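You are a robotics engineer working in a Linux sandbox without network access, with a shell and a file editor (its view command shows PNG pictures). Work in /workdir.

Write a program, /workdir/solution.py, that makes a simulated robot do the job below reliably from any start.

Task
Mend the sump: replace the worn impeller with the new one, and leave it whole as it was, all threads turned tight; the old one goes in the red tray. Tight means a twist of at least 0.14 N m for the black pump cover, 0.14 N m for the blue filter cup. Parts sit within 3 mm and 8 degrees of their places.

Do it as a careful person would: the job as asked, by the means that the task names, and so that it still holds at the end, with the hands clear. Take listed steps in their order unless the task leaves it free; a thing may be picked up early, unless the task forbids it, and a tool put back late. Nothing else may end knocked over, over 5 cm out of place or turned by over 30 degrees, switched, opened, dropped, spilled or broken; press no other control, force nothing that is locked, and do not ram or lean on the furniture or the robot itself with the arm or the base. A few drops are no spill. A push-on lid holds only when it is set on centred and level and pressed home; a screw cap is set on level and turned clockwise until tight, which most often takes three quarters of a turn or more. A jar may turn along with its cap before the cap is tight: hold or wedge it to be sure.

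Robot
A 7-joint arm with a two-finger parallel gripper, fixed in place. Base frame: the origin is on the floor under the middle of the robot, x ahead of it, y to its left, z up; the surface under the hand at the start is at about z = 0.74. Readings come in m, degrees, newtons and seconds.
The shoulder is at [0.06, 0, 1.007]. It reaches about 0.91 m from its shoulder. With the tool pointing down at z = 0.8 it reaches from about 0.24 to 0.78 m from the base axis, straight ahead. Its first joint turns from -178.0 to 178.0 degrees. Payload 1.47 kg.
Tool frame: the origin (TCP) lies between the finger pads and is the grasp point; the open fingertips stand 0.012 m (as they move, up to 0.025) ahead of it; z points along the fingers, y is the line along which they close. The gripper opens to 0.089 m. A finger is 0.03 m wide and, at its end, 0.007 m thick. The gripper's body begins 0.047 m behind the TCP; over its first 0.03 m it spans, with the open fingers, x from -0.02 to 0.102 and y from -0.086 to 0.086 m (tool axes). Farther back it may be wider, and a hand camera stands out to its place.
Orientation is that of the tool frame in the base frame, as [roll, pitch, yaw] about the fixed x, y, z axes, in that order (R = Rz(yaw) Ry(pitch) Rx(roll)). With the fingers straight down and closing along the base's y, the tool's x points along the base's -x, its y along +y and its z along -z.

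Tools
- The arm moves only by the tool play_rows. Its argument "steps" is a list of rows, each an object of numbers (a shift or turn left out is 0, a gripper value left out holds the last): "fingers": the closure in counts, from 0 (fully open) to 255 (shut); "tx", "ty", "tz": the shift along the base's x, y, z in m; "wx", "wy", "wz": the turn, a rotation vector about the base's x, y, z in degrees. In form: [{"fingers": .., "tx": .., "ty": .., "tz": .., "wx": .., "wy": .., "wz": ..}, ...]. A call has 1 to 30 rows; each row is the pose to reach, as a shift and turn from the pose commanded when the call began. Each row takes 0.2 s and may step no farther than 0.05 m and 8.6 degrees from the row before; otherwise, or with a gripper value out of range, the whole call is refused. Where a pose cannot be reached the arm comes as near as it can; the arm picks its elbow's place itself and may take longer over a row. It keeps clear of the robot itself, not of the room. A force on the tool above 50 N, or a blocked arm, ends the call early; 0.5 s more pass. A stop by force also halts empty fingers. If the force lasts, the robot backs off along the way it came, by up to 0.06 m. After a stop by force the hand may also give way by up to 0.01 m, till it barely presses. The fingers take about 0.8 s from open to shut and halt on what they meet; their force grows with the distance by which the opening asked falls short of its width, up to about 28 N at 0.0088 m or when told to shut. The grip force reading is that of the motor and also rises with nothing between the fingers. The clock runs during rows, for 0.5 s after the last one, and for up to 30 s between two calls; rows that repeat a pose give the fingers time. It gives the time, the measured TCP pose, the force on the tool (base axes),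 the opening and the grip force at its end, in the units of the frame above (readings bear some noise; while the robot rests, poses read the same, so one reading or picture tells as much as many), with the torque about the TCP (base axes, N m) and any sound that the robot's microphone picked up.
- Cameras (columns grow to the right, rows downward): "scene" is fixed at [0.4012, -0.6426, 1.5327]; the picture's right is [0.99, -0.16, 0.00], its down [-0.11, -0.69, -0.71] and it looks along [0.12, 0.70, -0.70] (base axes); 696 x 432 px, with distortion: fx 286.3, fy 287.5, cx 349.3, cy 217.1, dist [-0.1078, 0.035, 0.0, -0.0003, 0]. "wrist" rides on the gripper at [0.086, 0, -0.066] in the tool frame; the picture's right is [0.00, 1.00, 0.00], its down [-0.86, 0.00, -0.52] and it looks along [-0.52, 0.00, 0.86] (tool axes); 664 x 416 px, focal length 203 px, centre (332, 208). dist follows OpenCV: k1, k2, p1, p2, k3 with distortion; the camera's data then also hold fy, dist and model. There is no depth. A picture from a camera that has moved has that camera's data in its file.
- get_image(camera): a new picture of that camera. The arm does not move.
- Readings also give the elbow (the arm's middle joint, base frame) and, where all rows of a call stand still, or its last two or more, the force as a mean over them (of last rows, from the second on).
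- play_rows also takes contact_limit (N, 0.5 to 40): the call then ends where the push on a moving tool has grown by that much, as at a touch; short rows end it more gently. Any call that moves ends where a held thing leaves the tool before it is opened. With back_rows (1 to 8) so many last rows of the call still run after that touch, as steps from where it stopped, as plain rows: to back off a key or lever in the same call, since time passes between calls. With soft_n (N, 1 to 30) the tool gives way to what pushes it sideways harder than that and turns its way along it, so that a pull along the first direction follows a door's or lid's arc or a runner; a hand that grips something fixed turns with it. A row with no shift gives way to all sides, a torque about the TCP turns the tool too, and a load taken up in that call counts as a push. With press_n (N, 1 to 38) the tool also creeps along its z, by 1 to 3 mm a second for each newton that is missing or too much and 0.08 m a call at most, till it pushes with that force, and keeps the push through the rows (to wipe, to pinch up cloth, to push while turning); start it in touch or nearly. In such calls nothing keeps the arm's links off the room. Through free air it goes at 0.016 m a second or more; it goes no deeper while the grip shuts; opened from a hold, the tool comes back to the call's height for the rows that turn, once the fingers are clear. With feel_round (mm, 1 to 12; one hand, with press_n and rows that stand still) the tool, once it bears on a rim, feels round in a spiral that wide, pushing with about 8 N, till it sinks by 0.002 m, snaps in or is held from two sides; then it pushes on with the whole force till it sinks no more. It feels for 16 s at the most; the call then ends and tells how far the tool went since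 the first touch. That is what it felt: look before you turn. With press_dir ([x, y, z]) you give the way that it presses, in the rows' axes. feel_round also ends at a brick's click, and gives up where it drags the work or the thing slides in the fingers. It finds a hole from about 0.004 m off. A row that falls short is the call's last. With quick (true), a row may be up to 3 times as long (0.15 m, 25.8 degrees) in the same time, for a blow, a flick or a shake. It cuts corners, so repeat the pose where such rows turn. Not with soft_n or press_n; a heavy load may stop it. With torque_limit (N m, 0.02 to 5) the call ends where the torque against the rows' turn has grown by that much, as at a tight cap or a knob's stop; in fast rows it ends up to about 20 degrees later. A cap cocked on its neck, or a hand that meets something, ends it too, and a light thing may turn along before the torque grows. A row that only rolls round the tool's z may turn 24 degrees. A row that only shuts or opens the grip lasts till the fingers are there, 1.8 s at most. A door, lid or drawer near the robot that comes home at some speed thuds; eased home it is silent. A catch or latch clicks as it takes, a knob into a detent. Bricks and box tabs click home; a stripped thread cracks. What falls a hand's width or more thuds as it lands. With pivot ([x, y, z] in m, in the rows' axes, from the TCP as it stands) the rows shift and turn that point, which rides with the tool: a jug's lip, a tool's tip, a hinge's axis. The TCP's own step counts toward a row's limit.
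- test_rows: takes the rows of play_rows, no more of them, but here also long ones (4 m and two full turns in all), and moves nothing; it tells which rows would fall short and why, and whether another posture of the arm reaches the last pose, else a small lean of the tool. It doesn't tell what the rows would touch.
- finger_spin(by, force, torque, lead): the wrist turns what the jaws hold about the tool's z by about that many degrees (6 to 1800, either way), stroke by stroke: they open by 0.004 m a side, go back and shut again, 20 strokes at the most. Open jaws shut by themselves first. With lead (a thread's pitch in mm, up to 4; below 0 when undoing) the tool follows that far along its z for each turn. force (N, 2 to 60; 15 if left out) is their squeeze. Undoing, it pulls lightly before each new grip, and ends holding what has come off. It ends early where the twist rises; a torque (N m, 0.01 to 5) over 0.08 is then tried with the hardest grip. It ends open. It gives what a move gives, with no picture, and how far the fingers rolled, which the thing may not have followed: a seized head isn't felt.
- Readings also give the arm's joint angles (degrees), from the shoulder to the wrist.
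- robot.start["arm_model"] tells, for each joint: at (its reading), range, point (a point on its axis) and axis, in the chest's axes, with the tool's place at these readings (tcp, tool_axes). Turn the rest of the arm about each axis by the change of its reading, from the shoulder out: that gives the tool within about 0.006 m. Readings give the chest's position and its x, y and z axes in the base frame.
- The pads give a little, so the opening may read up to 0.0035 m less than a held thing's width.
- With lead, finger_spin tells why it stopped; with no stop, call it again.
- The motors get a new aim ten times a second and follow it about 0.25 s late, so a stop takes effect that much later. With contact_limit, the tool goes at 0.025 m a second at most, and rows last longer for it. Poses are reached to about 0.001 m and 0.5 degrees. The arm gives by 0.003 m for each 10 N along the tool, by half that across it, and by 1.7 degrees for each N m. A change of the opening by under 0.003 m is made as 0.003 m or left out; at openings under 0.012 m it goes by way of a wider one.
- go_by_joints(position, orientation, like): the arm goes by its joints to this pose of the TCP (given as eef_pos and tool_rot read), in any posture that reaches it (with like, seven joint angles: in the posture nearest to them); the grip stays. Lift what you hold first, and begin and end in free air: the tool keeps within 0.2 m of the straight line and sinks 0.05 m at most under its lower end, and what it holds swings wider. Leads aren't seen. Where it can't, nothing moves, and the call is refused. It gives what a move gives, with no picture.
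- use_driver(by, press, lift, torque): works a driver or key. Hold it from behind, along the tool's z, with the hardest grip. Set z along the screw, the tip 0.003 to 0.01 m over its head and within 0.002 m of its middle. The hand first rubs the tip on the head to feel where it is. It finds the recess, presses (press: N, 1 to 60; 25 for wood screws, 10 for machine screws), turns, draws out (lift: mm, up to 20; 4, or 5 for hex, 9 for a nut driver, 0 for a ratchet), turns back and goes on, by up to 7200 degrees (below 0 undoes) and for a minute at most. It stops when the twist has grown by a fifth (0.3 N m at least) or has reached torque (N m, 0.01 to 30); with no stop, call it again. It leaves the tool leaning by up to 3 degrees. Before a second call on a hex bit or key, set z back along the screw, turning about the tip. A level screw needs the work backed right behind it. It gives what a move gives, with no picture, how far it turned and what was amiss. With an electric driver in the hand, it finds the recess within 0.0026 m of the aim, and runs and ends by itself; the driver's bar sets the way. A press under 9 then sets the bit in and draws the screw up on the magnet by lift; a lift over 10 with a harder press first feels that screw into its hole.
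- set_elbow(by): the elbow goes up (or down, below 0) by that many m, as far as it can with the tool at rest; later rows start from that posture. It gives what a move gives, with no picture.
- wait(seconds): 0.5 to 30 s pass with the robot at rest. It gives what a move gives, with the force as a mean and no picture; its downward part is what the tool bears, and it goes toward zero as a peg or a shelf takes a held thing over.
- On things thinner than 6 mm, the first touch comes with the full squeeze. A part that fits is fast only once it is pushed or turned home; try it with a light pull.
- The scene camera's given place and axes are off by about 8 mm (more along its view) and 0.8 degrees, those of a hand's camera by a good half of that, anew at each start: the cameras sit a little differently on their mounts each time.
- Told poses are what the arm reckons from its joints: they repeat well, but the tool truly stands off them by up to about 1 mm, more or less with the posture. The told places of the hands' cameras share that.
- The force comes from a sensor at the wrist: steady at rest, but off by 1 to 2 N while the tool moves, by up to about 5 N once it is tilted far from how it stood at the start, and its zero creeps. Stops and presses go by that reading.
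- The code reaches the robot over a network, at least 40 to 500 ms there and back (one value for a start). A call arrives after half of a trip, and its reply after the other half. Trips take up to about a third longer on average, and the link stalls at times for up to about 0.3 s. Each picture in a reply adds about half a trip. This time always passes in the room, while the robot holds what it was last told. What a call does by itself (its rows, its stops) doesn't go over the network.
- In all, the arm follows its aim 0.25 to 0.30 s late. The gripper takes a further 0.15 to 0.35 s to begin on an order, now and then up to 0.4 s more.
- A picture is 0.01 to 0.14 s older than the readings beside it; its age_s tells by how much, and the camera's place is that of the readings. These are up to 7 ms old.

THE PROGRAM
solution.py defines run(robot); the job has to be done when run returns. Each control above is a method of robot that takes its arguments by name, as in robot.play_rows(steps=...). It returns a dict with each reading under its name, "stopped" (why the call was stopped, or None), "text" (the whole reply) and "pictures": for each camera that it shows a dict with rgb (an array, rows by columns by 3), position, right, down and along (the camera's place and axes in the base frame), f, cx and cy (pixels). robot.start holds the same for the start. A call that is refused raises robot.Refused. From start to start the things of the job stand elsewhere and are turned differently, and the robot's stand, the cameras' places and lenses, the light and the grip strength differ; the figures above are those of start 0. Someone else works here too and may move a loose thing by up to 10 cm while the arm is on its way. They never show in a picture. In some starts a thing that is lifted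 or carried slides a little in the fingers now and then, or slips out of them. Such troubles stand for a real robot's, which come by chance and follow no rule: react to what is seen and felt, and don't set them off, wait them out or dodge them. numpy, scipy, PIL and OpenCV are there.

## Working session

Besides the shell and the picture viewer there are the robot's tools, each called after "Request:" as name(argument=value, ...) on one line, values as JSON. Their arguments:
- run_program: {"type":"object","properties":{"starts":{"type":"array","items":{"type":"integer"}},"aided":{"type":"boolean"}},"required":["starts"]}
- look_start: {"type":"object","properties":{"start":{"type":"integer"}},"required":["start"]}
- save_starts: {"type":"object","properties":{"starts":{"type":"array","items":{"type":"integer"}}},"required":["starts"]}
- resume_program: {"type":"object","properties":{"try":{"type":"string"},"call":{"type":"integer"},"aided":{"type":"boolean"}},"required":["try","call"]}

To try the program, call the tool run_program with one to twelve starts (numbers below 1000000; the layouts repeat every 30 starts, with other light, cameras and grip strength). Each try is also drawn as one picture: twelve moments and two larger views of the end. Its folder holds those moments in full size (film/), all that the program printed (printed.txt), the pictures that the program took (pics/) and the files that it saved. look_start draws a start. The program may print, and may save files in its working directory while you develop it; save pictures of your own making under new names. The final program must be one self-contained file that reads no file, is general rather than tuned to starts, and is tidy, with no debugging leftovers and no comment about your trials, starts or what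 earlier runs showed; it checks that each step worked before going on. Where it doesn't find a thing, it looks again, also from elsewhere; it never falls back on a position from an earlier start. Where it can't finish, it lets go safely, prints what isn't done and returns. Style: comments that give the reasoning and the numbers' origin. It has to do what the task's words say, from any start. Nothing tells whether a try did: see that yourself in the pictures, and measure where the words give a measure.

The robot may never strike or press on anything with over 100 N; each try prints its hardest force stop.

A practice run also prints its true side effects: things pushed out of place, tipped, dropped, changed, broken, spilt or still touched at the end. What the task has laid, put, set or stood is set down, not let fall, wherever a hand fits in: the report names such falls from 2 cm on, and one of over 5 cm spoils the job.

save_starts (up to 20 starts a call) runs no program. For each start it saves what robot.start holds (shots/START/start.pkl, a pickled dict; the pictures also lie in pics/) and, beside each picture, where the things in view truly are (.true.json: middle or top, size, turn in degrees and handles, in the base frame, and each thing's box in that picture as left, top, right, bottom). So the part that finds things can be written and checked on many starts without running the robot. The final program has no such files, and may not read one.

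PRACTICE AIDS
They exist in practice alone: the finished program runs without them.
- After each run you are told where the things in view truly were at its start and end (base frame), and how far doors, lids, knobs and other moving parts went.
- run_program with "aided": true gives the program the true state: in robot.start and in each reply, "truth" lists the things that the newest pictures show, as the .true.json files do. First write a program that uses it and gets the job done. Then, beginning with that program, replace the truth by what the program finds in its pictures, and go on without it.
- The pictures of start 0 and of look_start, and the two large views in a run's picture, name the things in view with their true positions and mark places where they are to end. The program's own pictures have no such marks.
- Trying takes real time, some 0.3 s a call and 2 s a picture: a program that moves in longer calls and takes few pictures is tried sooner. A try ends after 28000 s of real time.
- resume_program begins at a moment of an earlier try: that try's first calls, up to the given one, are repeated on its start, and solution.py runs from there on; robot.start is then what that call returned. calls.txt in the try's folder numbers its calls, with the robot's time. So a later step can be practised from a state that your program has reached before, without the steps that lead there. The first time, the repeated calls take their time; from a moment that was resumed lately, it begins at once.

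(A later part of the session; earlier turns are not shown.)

```bash
cd /workdir; ls; ls dev; cat dev/build.sh; wc -l dev/*.py
```

```text
cams.py
dev
pics
runs
shots
solution.py
start0
tab.py
arm.py
build.sh
ds.py
e1.py
e10.py
e11.py
e12.py
e13.py
e2.py
e3.py
e4.py
e5.py
e6.py
e7.py
e8.py
e9.py
harness.py
job.py
lib.py
mont.py
motion.py
p.sh
parts.py
rect.py
shapes.py
sight.py
t1.py
t2.py
t3.py
t4.py
tune.py
#!/bin/sh
cd /workdir; cat dev/shapes.py > solution.py; for f in parts sight; do printf '\n\n' >> solution.py; cat dev/$f.py >> solution.py; done; cat dev/motion.py dev/job.py >> solution.py
for f in "$@"; do cat dev/$f.py >> solution.py; done
python3 -c "import ast;ast.parse(open('/workdir/solution.py').read())"; wc -l solution.py
    66 dev/arm.py
    14 dev/ds.py
    19 dev/e1.py
    39 dev/e10.py
    11 dev/e11.py
    99 dev/e12.py
   143 dev/e13.py
    18 dev/e2.py
    25 dev/e3.py
    31 dev/e4.py
    16 dev/e5.py
    25 dev/e6.py
    15 dev/e7.py
    10 dev/e8.py
    15 dev/e9.py
    43 dev/harness.py
   521 dev/job.py
    71 dev/lib.py
    12 dev/mont.py
   120 dev/motion.py
    46 dev/parts.py
    15 dev/rect.py
   124 dev/shapes.py
   220 dev/sight.py
    32 dev/t1.py
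    20 dev/t2.py
    21 dev/t3.py
    17 dev/t4.py
    46 dev/tune.py
  1854 total
```

```bash
cd /workdir/dev; cat shapes.py parts.py
```

```text
import copy

import cv2
import numpy as np
from scipy.optimize import least_squares
from scipy.spatial.transform import Rotation

MM = 0.001


def frame(place=(0, 0, 0), turn=(0, 0, 0)):
    """A 4 x 4 pose from a place (m) and a rotation vector (degrees)."""
    pose = np.eye(4)
    pose[:3, :3] = Rotation.from_rotvec(turn, degrees=True).as_matrix()
    pose[:3, 3] = place
    return pose


def carried(pose, points):
    return points @ pose[:3, :3].T + pose[:3, 3]


class Solid:
    """An outline drawn up from one height to another. Its edges are rows of
    [point, direction, normal of one face, normal of the other face]."""

    def __init__(self, low, high):
        self.low, self.high = low * MM, high * MM

    def distance(self, points):
        z = points[..., 2]
        return np.maximum(self.outside(points[..., :2]), np.maximum(self.low - z, z - self.high))

    def lattice(self, pitch):
        """Points that fill the solid, about `pitch` apart."""
        xy = np.stack(np.meshgrid(*[np.linspace(a, b, int((b - a) / pitch) + 2) for a, b in self.extent.T]), -1).reshape(-1, 2)
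        xy = xy[self.outside(xy) < 0.5 * MM]
        levels = np.linspace(self.low, self.high, int((self.high - self.low) / pitch) + 2)
        return np.c_[np.tile(xy, (len(levels), 1)), np.repeat(levels, len(xy))]

    def rims(self, points, normals, which):
        """The edges round the outline, at the top (t) and the bottom (b)."""
        rows = []
        for letter, z, up in (("t", self.high, 1), ("b", self.low, -1)):
            if letter in which:
                edge = np.zeros((len(points), 4, 3))
                edge[:, 0, :2], edge[:, 0, 2] = points, z
                edge[:, 1, :2] = normals[:, ::-1] * [-1, 1]
                edge[:, 2, :2], edge[:, 3, 2] = normals, up
                rows.append(edge)
        return np.concatenate(rows) if rows else np.zeros((0, 4, 3))


class Disc(Solid):
    def __init__(self, radius, low, high, rims="tb", bore=0, at=(0, 0)):
        super().__init__(low, high)
        self.radius, self.bore, self.at = radius * MM, bore * MM, np.array(at) * MM
        self.extent = self.at + [[-self.radius], [self.radius]]
        self.edges = self.circle(self.radius, 1, rims)
        if bore:
            self.edges = np.r_[self.edges, self.circle(self.bore, -1, "t" if "i" in rims else "")]

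    def circle(self, radius, side, which):
        angles = np.linspace(0, 2 * np.pi, int(8 * np.sqrt(radius / MM)) + 8, endpoint=False)
        ways = np.c_[np.cos(angles), np.sin(angles)]
        return self.rims(self.at + radius * ways, side * ways, which)

    def outside(self, xy):
        r = np.linalg.norm(xy - self.at, axis=-1)
        return np.maximum(r - self.radius, self.bore - r) if self.bore else r - self.radius

    def flanks(self, eye):
        """The two lines where the round wall turns away from the eye."""
        way = eye[:2] - self.at
        heights = np.arange(self.low + 2 * MM, self.high - MM, 2 * MM)
        if np.linalg.norm(way) <= self.radius or not len(heights):
            return np.zeros((0, 4, 3))
        angles = np.arctan2(way[1], way[0]) + np.array([-1, 1]) * np.arccos(self.radius / np.linalg.norm(way))
        edge = np.zeros((2, len(heights), 4, 3))
        edge[..., 0, :2] = (self.at + self.radius * np.c_[np.cos(angles), np.sin(angles)])[:, None]
        edge[..., 0, 2], edge[..., 1, 2] = heights, 1
        return edge.reshape(-1, 4, 3)


class Slab(Solid):
    """The corners go anticlockwise round a convex outline."""

    def __init__(self, corners, low, high, rims="tb", turn=0):
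        super().__init__(low, high)
        self.corners = np.array(corners, float) @ frame(turn=(0, 0, turn))[:2, :2].T * MM
        self.extent = np.array([self.corners.min(axis=0), self.corners.max(axis=0)])
        sides = np.roll(self.corners, -1, axis=0) - self.corners
        lengths = np.linalg.norm(sides, axis=1)
        self.normals = sides[:, ::-1] * [1, -1] / lengths[:, None]
        counts = np.round(lengths / max(3 * MM, lengths.max() / 24)).astype(int)
        side = np.repeat(np.arange(len(sides)), counts)
        shares = np.concatenate([(np.arange(n) + 0.5) / max(n, 1) for n in counts])
        self.edges = self.rims(self.corners[side] + shares[:, None] * sides[side], self.normals[side], rims)

    def outside(self, xy):
        return (xy @ self.normals.T - np.sum(self.normals * self.corners, axis=1)).max(axis=-1)

    def flanks(self, eye):
        return np.zeros((0, 4, 3))


def box(x0, x1, y0, y1, low, high, **more):
    return Slab([(x0, y0), (x1, y0), (x1, y1), (x0, y1)], low, high, **more)


def hidden(solids, points, eye):
    """Which points have one of the solids between them and the eye (all in the solids' frame)."""
    rays = eye - points
    rise = np.where(np.abs(rays[:, 2]) < 1e-6, 1e-6, rays[:, 2])
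    first = 1.5 * MM / np.linalg.norm(rays, axis=1)
    result = np.zeros(len(points), bool)
    for solid in solids:
        ends = (np.array([[solid.low], [solid.high]]) - points[:, 2]) / rise
        near, far = np.maximum(ends.min(axis=0), first), np.minimum(ends.max(axis=0), 1)
        crossing = np.flatnonzero(near < far)
        along = np.linspace(near[crossing], far[crossing], 16)
        inside = solid.outside(points[crossing, :2] + along[..., None] * rays[crossing, :2]) < -0.2 * MM
        result[crossing] |= inside.any(axis=0)
    return result
RANDOM = np.random.default_rng(0)


class Thing:
    def __init__(self, name, solids, colour, period=0, seat=None, hold=0, width=0):
        self.name, self.solids, self.colour, self.period = name, solids, colour, period
        self.hold, self.width = hold * MM, width * MM
        self.seat = None if seat is None else frame(np.array(seat) * MM)
        self.height = max(solid.high for solid in solids)
        self.edges = np.concatenate([solid.edges for solid in solids])
        self.radius = np.linalg.norm(self.edges[:, 0, :2], axis=1).max()
        self.middle = np.array([0, 0, self.height / 2])
        self.flesh = RANDOM.permutation(np.concatenate([solid.lattice(3 * MM) for solid in solids]))

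    def distance(self, points):
        return np.min([solid.distance(points) for solid in self.solids], axis=0)


def impeller(name, colour):
    vanes = [box(8, 26.5, 2.2, 3.8, 2.5, 10, rims="t", turn=turn) for turn in range(0, 360, 60)]
    return Thing(name, [Disc(27, 0, 2.5, "t"), Disc(9, 0, 24, ""), Disc(8, 24, 25, "t"), *vanes], colour, 60, (0, 0, 38), 39, 18)


BLADE = [(20, -17.5), (148, -11), (162, -4), (162, 4), (148, 11), (20, 17.5)]
NOZZLES = [(side * x, side * y) for side in (1, -1) for x, y in ((48, 5), (78, -5), (108, 5), (143, -3))]
CAP = Thing("red hub cap", [Disc(13, 0, 15.5, "b"), Disc(11.3, 15.5, 17, "t")], "red", 0, (0, 0, 133), 27, 26)
ARM = Thing("grey spray arm", [Disc(23.5, 0, 16, "tbi", bore=9.5), Slab(BLADE, 2, 14), Slab(BLADE, 2, 14, turn=180),
                               *[Disc(3, 16, 16, "t", at=at) for at in NOZZLES]], "pale", 180, (0, 0, 116), 26, 47)
RING = Thing("yellow bearing ring", [Disc(18, 0, 12, "tbi", bore=9.4)], "yellow", 0, (0, 0, 104), 26.5, 36)
CUP = Thing("blue filter cup", [Disc(20.5, 0, 39, "b"), Disc(27, 39, 41.5), box(-21, 21, -5.5, 5.5, 41.5, 57.5, rims="t")],
            "blue", 180, (0, -66, 36), 70, 12)
SCREEN = Thing("steel screen", [Disc(95, 0, 3, "t", bore=15.5), Disc(21, 3, 18, "tbi", bore=15.5), Disc(22.5, 3, 3, "t", at=(0, -66))],
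               "pale", 360, (0, 0, 72), 30, 42)
COVER = Thing("black pump cover", [Disc(41, 0, 31.5), Disc(14.8, 31.5, 67.5, "t"), Disc(8, 68, 96), Disc(5, 96, 107, "t")],
              "black", 0, (0, 0, 36), 67, 30)
WORN, NEW = impeller("worn impeller", "brown"), impeller("new impeller", "pale")
BOWL = Thing("sump", [Disc(100, 30, 80, "t", bore=97), Disc(100, 0, 36, ""), Disc(35, 36, 47, "ti", bore=32.5)], "pale", 360)
TRAY = Thing("red tray", [box(-60, 60, -50, 50, 0, 4, rims="b"), *[box(-x, x, y - 3, y, 4, 25, rims="t", turn=turn)
                          for x, y, turn in ((60, 50, 0), (50, 60, 90), (60, 50, 180), (50, 60, 270))]], "red", 180)


def fingers(gap):
    """The two fingers in the tool's frame."""
    half, tip = gap / MM / 2, np.interp(gap, [0.04, 0.06, 0.089], [24.5, 21, 12])
    return [box(-15, 15, *sorted((side * half, side * (half + thick))), -47, end, rims="")
            for side in (1, -1) for thick, end in ((8, tip), (15, tip - 16), (32, tip - 45))]
```

```bash
cd /workdir/dev; cat sight.py motion.py
```

```text
def sample(image, pixels):
    """The image's values between its pixels, for any array of [column, row]."""
    flat = pixels.reshape(-1, pixels.shape[-2], 2).astype(np.float32)
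    return cv2.remap(image, flat, None, cv2.INTER_LINEAR).reshape(pixels.shape[:-1] + image.shape[2:])


def camera_pose(picture):
    pose = frame(picture["position"])
    pose[:3, :3] = Rotation.from_matrix(np.array([picture[axis] for axis in ("right", "down", "along")]).T).as_matrix()
    return pose


class View:
    """A picture of the wrist camera, with the poses that the camera and the tool had."""

    def __init__(self, picture, mount, gap, wood):
        self.f, self.middle = picture["f"], np.array([picture["cx"], picture["cy"]]) - 0.5
        self.camera = self.told = camera_pose(picture)
        self.tool, self.fingers = self.told @ np.linalg.inv(mount), fingers(gap)
        self.rgb = (picture["rgb"] * (WOOD / wood)).astype(np.float32)
        self.size = np.array(self.rgb.shape[1::-1])
        self.channels = cv2.GaussianBlur(self.rgb @ CHANNELS, (0, 0), 0.6)
        self.maps = {}

    def likeness(self, colour):
        """For each pixel, how like that colour it is (0 to 1)."""
        if colour not in self.maps:
            r, g, b = np.moveaxis(np.log((cv2.GaussianBlur(self.rgb, (0, 0), 0.8) + 8) / (WOOD + 8)), -1, 0)
            usual, play = COLOURS[colour]
            off = np.sum(((np.dstack([r - g, b - g, (r + g + b) / 3]) - usual) / play) ** 2, axis=-1)
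            like = (1 / (1 + off ** 2)).astype(np.float32)
            for solid in self.fingers:
                corners = np.array([[*corner, z] for corner in solid.corners for z in (solid.low, solid.high)])
                cv2.fillConvexPoly(like, cv2.convexHull(self.project(carried(self.tool, corners)).astype(np.int32)), 0)
            self.maps[colour] = like
        return self.maps[colour]

    def grain(self, blur):
        """For each pixel the direction of the edges near it, as the cosine and sine of twice their angle; shorter
        where they are faint or run every way."""
        if blur not in self.maps:
            dx, dy = (cv2.Sobel(self.channels, -1, *order, scale=1 / 8) for order in ((1, 0), (0, 1)))
            xx, xy, yy = (cv2.GaussianBlur(np.sum(a * b, axis=-1), (0, 0), blur) for a, b in ((dx, dx), (dx, dy), (dy, dy)))
            faint = 0.025 * (self.channels[..., 0] + 25)
            self.maps[blur] = np.dstack([yy - xx, -2 * xy]) / (xx + yy + faint ** 2)[..., None]
        return self.maps[blur]

    def rate(self, thing, poses, blur, count):
        """How well each of many poses suits the picture: the thing's colour inside its outline and not outside,
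        and edges that run as its own do."""
        local = (np.linalg.inv(self.camera) @ poses).astype(np.float32)
        turn, shift = local[:, :3, :3], local[:, None, :3, 3]
        edges = thing.edges[np.linspace(0, len(thing.edges) - 1, count).astype(int)].astype(np.float32)

        def pixels(points):
            seen = (turn.reshape(-1, 3) @ points.T.astype(np.float32)).reshape(len(poses), 3, -1).transpose(0, 2, 1) + shift
            return self.middle.astype(np.float32) + seen[..., :2] * (self.f / np.maximum(seen[..., 2:], 0.01))

        eye = -(shift @ turn)[:, 0]
        first, second = (eye @ edges[:, k].T > np.sum(edges[:, k] * edges[:, 0], axis=1) for k in (2, 3))
        shown, outline = first | second, first ^ second
        at = pixels(edges[:, 0])
        u, v = np.moveaxis(pixels(edges[:, 0] + MM * edges[:, 1]) - at, -1, 0)
        grain = sample(self.grain(blur), at)
        agree = (grain[..., 0] * (u * u - v * v) + grain[..., 1] * 2 * u * v) / (u * u + v * v + 1e-9)
        rates = 2 * np.sum(agree * shown, axis=1) / (shown.sum(axis=1) + 5)
        if thing.colour:
            inside = sample(self.likeness(thing.colour), pixels(thing.flesh[: count // 2]))
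            outside = sample(self.likeness(thing.colour), pixels(edges[:, 0] + 4 * MM * (edges[:, 2] + edges[:, 3])))
            rates += inside.mean(axis=1) - np.sum(outside * outline, axis=1) / (outline.sum(axis=1) + 5)
        return rates

    def project(self, points, camera=None):
        local = carried(np.linalg.inv(self.camera if camera is None else camera), points)
        return self.middle + self.f * local[..., :2] / np.maximum(local[..., 2:], 0.01)

    def visible(self, thing, pose, others):
        """The edges of a thing that show in this picture."""
        eye = carried(np.linalg.inv(pose), self.camera[:3, 3])
        edges = thing.edges[(np.einsum("nij,nj->ni", thing.edges[:, 2:], eye - thing.edges[:, 0]) > 0).any(axis=1)]
        edges = np.concatenate([edges, *[solid.flanks(eye) for solid in thing.solids]])
        pixels = self.project(carried(pose, edges[:, 0]))
        edges = edges[((pixels > 6) & (pixels < self.size - 6)).all(axis=1)]
        for solids, place in [(thing.solids, pose), (self.fingers, self.tool), *[(t.solids, p) for t, p in others if t is not thing]]:
            back = np.linalg.inv(place)
            edges = edges[~hidden(solids, carried(back @ pose, edges[:, 0]), carried(back, self.camera[:3, 3]))]
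        return edges

    def match(self, edges, pose, reach):
        """Looks square to each edge, up to `reach` pixels, for the step in the picture that is strongest and
        nearest. Gives the edges' normals, the pixels found and how clear each step is (0 to 1)."""
        pixels = self.project(carried(pose, edges[:, 0]))
        along = self.project(carried(pose, edges[:, 0] + 0.1 * MM * edges[:, 1])) - pixels
        along /= np.linalg.norm(along, axis=1, keepdims=True) + 1e-9
        normals = along[:, ::-1] * [1, -1]
        offsets = np.arange(-reach - 1, reach + 1.01, 0.5)
        lines = pixels[:, None] + offsets[:, None] * normals[:, None]
        strip = np.array([sample(self.channels, lines + k * along[:, None]) for k in (-1, 0, 1)])
        across = np.linalg.norm((strip[:, :, 2:] - strip[:, :, :-2]).mean(axis=0), axis=-1)
        sideways = np.linalg.norm(strip[2] - strip[0], axis=-1)[:, 1:-1] / 2
        left, peak, right = across[:, :-2], across[:, 1:-1], across[:, 2:]
        faint = 0.03 * (strip[1, :, 2:-2, 0] + 25)
        clear = np.clip((peak ** 2 - 2 * sideways[:, 1:-1] ** 2) / (peak ** 2 + faint ** 2), 0, 1) * ((peak >= left) & (peak > right))
        best = np.argmax(clear * np.sqrt(peak) * np.exp(-(offsets[2:-2] / reach) ** 2), axis=1)
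        pick = np.arange(len(edges)), best
        bend = np.minimum(left[pick] - 2 * peak[pick] + right[pick], -1e-6)
        found = offsets[2:-2][best] + np.clip(0.25 * (left[pick] - right[pick]) / bend, -0.25, 0.25)
        return normals, pixels + found[:, None] * normals, clear[pick]


def likeness_of(thing, view, pose):
    """A copy of the thing with just those edges that this picture shows clearly, each moved to where it is seen."""
    edges = view.visible(thing, pose, ())
    normals, found, clear = view.match(edges, pose, 1.5)
    points = carried(np.linalg.inv(view.camera) @ pose, edges[:, 0])
    points[:, :2] = (found - view.middle) / view.f * points[:, 2:]
    edges[:, 0] = carried(np.linalg.inv(pose) @ view.camera, points)
    flanks = ~edges[:, 2].any(axis=1)
    edges[flanks, 2:] = carried(np.linalg.inv(pose), view.camera[:3, 3]) - edges[flanks, :1]
    seen = copy.copy(thing)
    seen.edges, seen.solids, seen.colour = edges[clear > 0.6], [], None
    return seen


def adjust(views, arrange, spread, others=(), reaches=(3, 2, 1.5, 1.5)):
    """Moves things until their edges lie on those in the pictures. arrange(x) gives the shift of the camera on its
    mount (or None) and the things with their poses, for numbers x that are 0 give or take `spread`. Returns x and the
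    share of the edges that the pictures bear out."""
    x, spread = np.zeros(len(spread)), np.array(spread, float)
    for reach in reaches:
        mount, things = arrange(x * spread)
        pairs = []
        for view in views:
            if mount is not None:
                view.camera = view.told @ mount
            for index, (thing, pose) in enumerate(things):
                edges = view.visible(thing, pose, [*things, *others])
                if len(edges):
                    pairs.append((view, index, edges[:, 0], *view.match(edges, pose, reach)))
        if not pairs:
            return x * spread, 0.0
        clear = np.concatenate([pair[-1] for pair in pairs])

        def misses(x):
            mount, things = arrange(x * spread)
            return np.concatenate([np.sum(normals * (view.project(carried(things[index][1], points), None if mount is None else view.told @ mount) - found), axis=1)
                                   for view, index, points, normals, found, _ in pairs])

        for _ in range(4):
            miss = misses(x)
            slopes = np.array([(misses(x + 1e-3 * unit) - miss) / 1e-3 for unit in np.eye(len(x))])
            weights = clear / (1 + (miss / (0.3 * reach)) ** 2)
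            x = x - np.linalg.solve((slopes * weights) @ slopes.T + np.eye(len(x)), (slopes * weights) @ miss + x)
    return x * spread, float(np.sum(clear * np.exp(-misses(x) ** 2)) / (len(clear) + 10))


def varied(pose, axes, x):
    """The pose shifted and turned by each row of x (m, degrees), along and about the given axes."""
    x = np.atleast_2d(x)
    moves = np.tile(np.eye(4), (len(x), 1, 1))
    moves[:, :3, :3], moves[:, :3, 3] = Rotation.from_rotvec(x[:, 3:], degrees=True).as_matrix(), x[:, :3]
    return axes @ moves @ np.linalg.inv(axes) @ pose


def search(thing, views, pose, axes, spread):
    """The few poses within `spread` of a guess that suit the pictures best: many are drawn at random, and the
    best of them climb by ever smaller random steps while the worse half drops out."""
    spread = np.array(spread, float)
    cell = np.r_[[4 * MM] * 3, [np.degrees(4 * MM / thing.radius)] * 3]
    cells = np.maximum(2 * spread / cell, 1)
    count = int(np.clip(cells.prod(), 400, 60000))

    def rate(x, blur, detail):
        return np.concatenate([np.mean([view.rate(thing, varied(pose, axes, part), blur, detail) for view in views], axis=0)
                               for part in np.array_split(x, len(x) // 4000 + 1)])

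    x = RANDOM.uniform(-spread, spread, (count, 6))
    x = x[np.argsort(-rate(x, 2.5, 60))[: max(24, count // 200)]]
    step = np.minimum(spread, cell * max(1, cells.prod() / count) ** (1 / max(1, np.sum(cells > 1))))
    for blur in (2.5, 2.5, 2.5, 1.5, 1.5, 0.8, 0.8):
        young = np.clip(x[:, None] + step * RANDOM.normal(0, 0.6, (len(x), 40, 6)) * (np.arange(40) > 0)[:, None], -spread, spread)
        rates = rate(young.reshape(-1, 6), blur, 150).reshape(len(x), 40)
        x = young[np.arange(len(x)), rates.argmax(axis=1)][np.argsort(-rates.max(axis=1))[: max(6, len(x) * 2 // 3)]]
        step = step * 0.7
    return x[:6]


def locate(thing, views, pose, spread, axes=None, others=()):
    """Where a thing is, given a guess and how far off that may be (m and degrees along and about the axes, which
    are the base's through its middle if not given). Returns the pose and how well the pictures bear it out."""
    axes = frame(carried(pose, thing.middle)) if axes is None else axes
    spread = np.array(spread, float) * [1, 1, 1, 1, 1, thing.period > 0 or spread[3] > 45]
    free = np.flatnonzero(spread)
    results = []
    for rough in [np.zeros(6), *search(thing, views, pose, axes, spread)]:
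        start, pivot = varied(pose, axes, rough)[0], axes @ frame(rough[:3])

        def moved(x):
            return varied(start, pivot, np.eye(6)[free].T @ x)[0]

        x, share = adjust(views, lambda x: (None, [(thing, moved(x))]), np.minimum(spread, [0.003] * 3 + [3] * 3)[free], others, (2, 1.5, 1.5))
        if thing.colour:
            colour = np.mean([sample(view.likeness(thing.colour), view.project(carried(moved(x), thing.flesh[:300]))) for view in views])
            share *= min(1, 0.3 + 2 * colour)
        results.append((share - 0.08 * np.linalg.norm((rough[free] + x) / np.array(spread)[free]), moved(x), share))
    return max(results, key=lambda result: result[0])[1:]


COLOURS = {"wood": ((0, 0, -0.1), (0.13, 0.2, 1.0)),
           "red": ((0.6, 0.1, -0.3), (0.3, 0.2, 1.2)), "blue": ((-0.65, 0.72, -0.2), (0.3, 0.3, 1.2)),
           "yellow": ((-0.06, -0.7, 0), (0.18, 0.38, 1.2)), "brown": ((-0.03, -0.06, -0.8), (0.1, 0.13, 0.55)),
           "pale": ((-0.25, 0.25, 0.5), (0.13, 0.14, 0.7)), "black": ((-0.25, 0.27, -0.9), (0.13, 0.14, 0.6))}
WOOD = np.array([120.0, 90.0, 66.0])
CHANNELS = np.array([[1 / 3, 1, 0.5], [1 / 3, -1, 0.5], [1 / 3, 0, -1]], np.float32)


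def wood_colour(rgb):
    pixels = rgb[: len(rgb) // 2].reshape(-1, 3).astype(float)
    r, g, b = pixels.T
    return np.median(pixels[(r > 1.05 * g) & (g > 1.05 * b) & (g > 30)], axis=0)


SHOULDER = np.array([0.06, 0.0, 1.007])
WIDEST = 0.0889
UP = np.array([0, 0, 1.0, 0, 0, 0])


class Trouble(Exception):
    """A step went wrong; it may be tried again."""


class Slipped(Trouble):
    """What the fingers held has left them."""


def bearing(place):
    return np.degrees(np.arctan2(place[1] - SHOULDER[1], place[0] - SHOULDER[0]))


def heading(pose):
    return np.degrees(np.arctan2(pose[1, 0], pose[0, 0]))


def tilt(pose):
    return np.degrees(np.arccos(np.clip(pose[2, 2], -1, 1)))


def nearest(angle, to, period=360):
    return angle + period * round((to - angle) / period)


def pose_of(stance):
    """A stance is [x, y, z, yaw, lean about x, lean about y]: the tool points down with its x along the yaw, and is
    then leant. The yaw is not wrapped, so that it also tells how far the last joint is wound."""
    return frame(stance[:3], (*stance[4:], 0)) @ frame(turn=(0, 0, stance[3])) @ frame(turn=(180, 0, 0))


def stance_of(pose, near=None):
    axis = np.array([pose[1, 2], -pose[0, 2], 0])
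    lean = axis / (np.linalg.norm(axis) + 1e-12) * (180 - tilt(pose))
    yaw = heading(frame(turn=-lean) @ pose)
    return np.r_[pose[:3, 3], nearest(yaw, bearing(pose[:3, 3]) if near is None else near), lean[:2]]


def reachable(stance):
    """The wrist's middle lies 0.247 m behind the TCP and 0.076 m to the side, and gets 0.649 m from the shoulder
    at the most (from the arm's model). The last joint stands at the bearing less the yaw, and turns by 175 degrees."""
    along = pose_of(stance)[:3, 2]
    flange = stance[:3] - 0.247 * along - SHOULDER
    stretch = np.hypot(flange @ along, np.linalg.norm(np.cross(flange, along)) - 0.076)
    return 0.14 < stretch < 0.643 and abs(stance[3] - bearing(stance)) < 155


def closure(gap):
    return int(round(255 * (1 - np.clip(gap / WIDEST, 0, 1))))


def line(start, goal, step, turn):
    """The stances from start to goal, at most `step` m and `turn` degrees apart."""
    way = goal - start
    count = max(np.linalg.norm(way[:3]) / step, (abs(way[3]) + np.linalg.norm(way[4:])) / turn, 1)
    return np.linspace(start, goal, int(np.ceil(count - 1e-6)) + 1)


class Arm:
    """Rows count from the pose last commanded, so this class keeps track of that pose."""

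    def __init__(self, robot):
        self.robot, self.sounds = robot, []
        self.adopt(robot.start)

    def adopt(self, reply):
        self.now = reply
        pose = frame(reply["eef_pos"])
        pose[:3, :3] = Rotation.from_euler("xyz", reply["tool_rot"], degrees=True).as_matrix()
        self.stance = stance_of(pose, bearing(pose[:3, 3]) - reply["joint angles"][6])

    def play(self, rows, **options):
        """Returns why the rows ended early, or None."""
        self.now = self.robot.play_rows(steps=rows, **options)
        self.sounds += [text for text in self.now["text"].splitlines() if "heard" in text]
        why = self.now["stopped"] or ("out of reach" if "out of reach" in self.now["text"] else None)
        if why or "press_n" in options:
            before = self.stance
            self.adopt(self.now)
            if why and "row's line" in why:
                self.stance[[0, 1, 3, 4, 5]] = before[[0, 1, 3, 4, 5]]
        if why and "left the tool" in why:
            raise Slipped(why)
        return why

    def follow(self, stances, gap=None, **options):
        """One row for each stance, in calls of 20 rows (that is less than half a turn), and one more to come to rest."""
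        for first in range(0, len(stances), 20):
            batch = [*stances[first:first + 20], *([stances[-1]] if first + 20 >= len(stances) else [])]
            rows = []
            for stance in batch:
                turn = Rotation.from_matrix(pose_of(stance)[:3, :3] @ pose_of(self.stance)[:3, :3].T).as_rotvec(degrees=True)
                rows.append(dict(zip(("tx", "ty", "tz", "wx", "wy", "wz"), np.r_[stance[:3] - self.stance[:3], turn].tolist())))
                if gap is not None:
                    rows[-1]["fingers"] = closure(gap)
            why = self.play(rows, **options)
            if why:
                return why
            self.stance = np.array(batch[-1])
        return None

    def move(self, goal, step=0.03, turn=8, **options):
        return self.follow(line(self.stance, goal, step, turn)[1:], **options)

    def lower(self, z, force=4):
        """Straight down to z, or until the hand meets something. Tells whether it did."""
        return self.move(self.stance + UP * (z - self.stance[2]), step=0.01, contact_limit=force) is not None

    def fingers(self, gap):
        self.play([{"fingers": closure(gap)}])

    @property
    def gap(self):
        return self.now["finger_gap"]
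```

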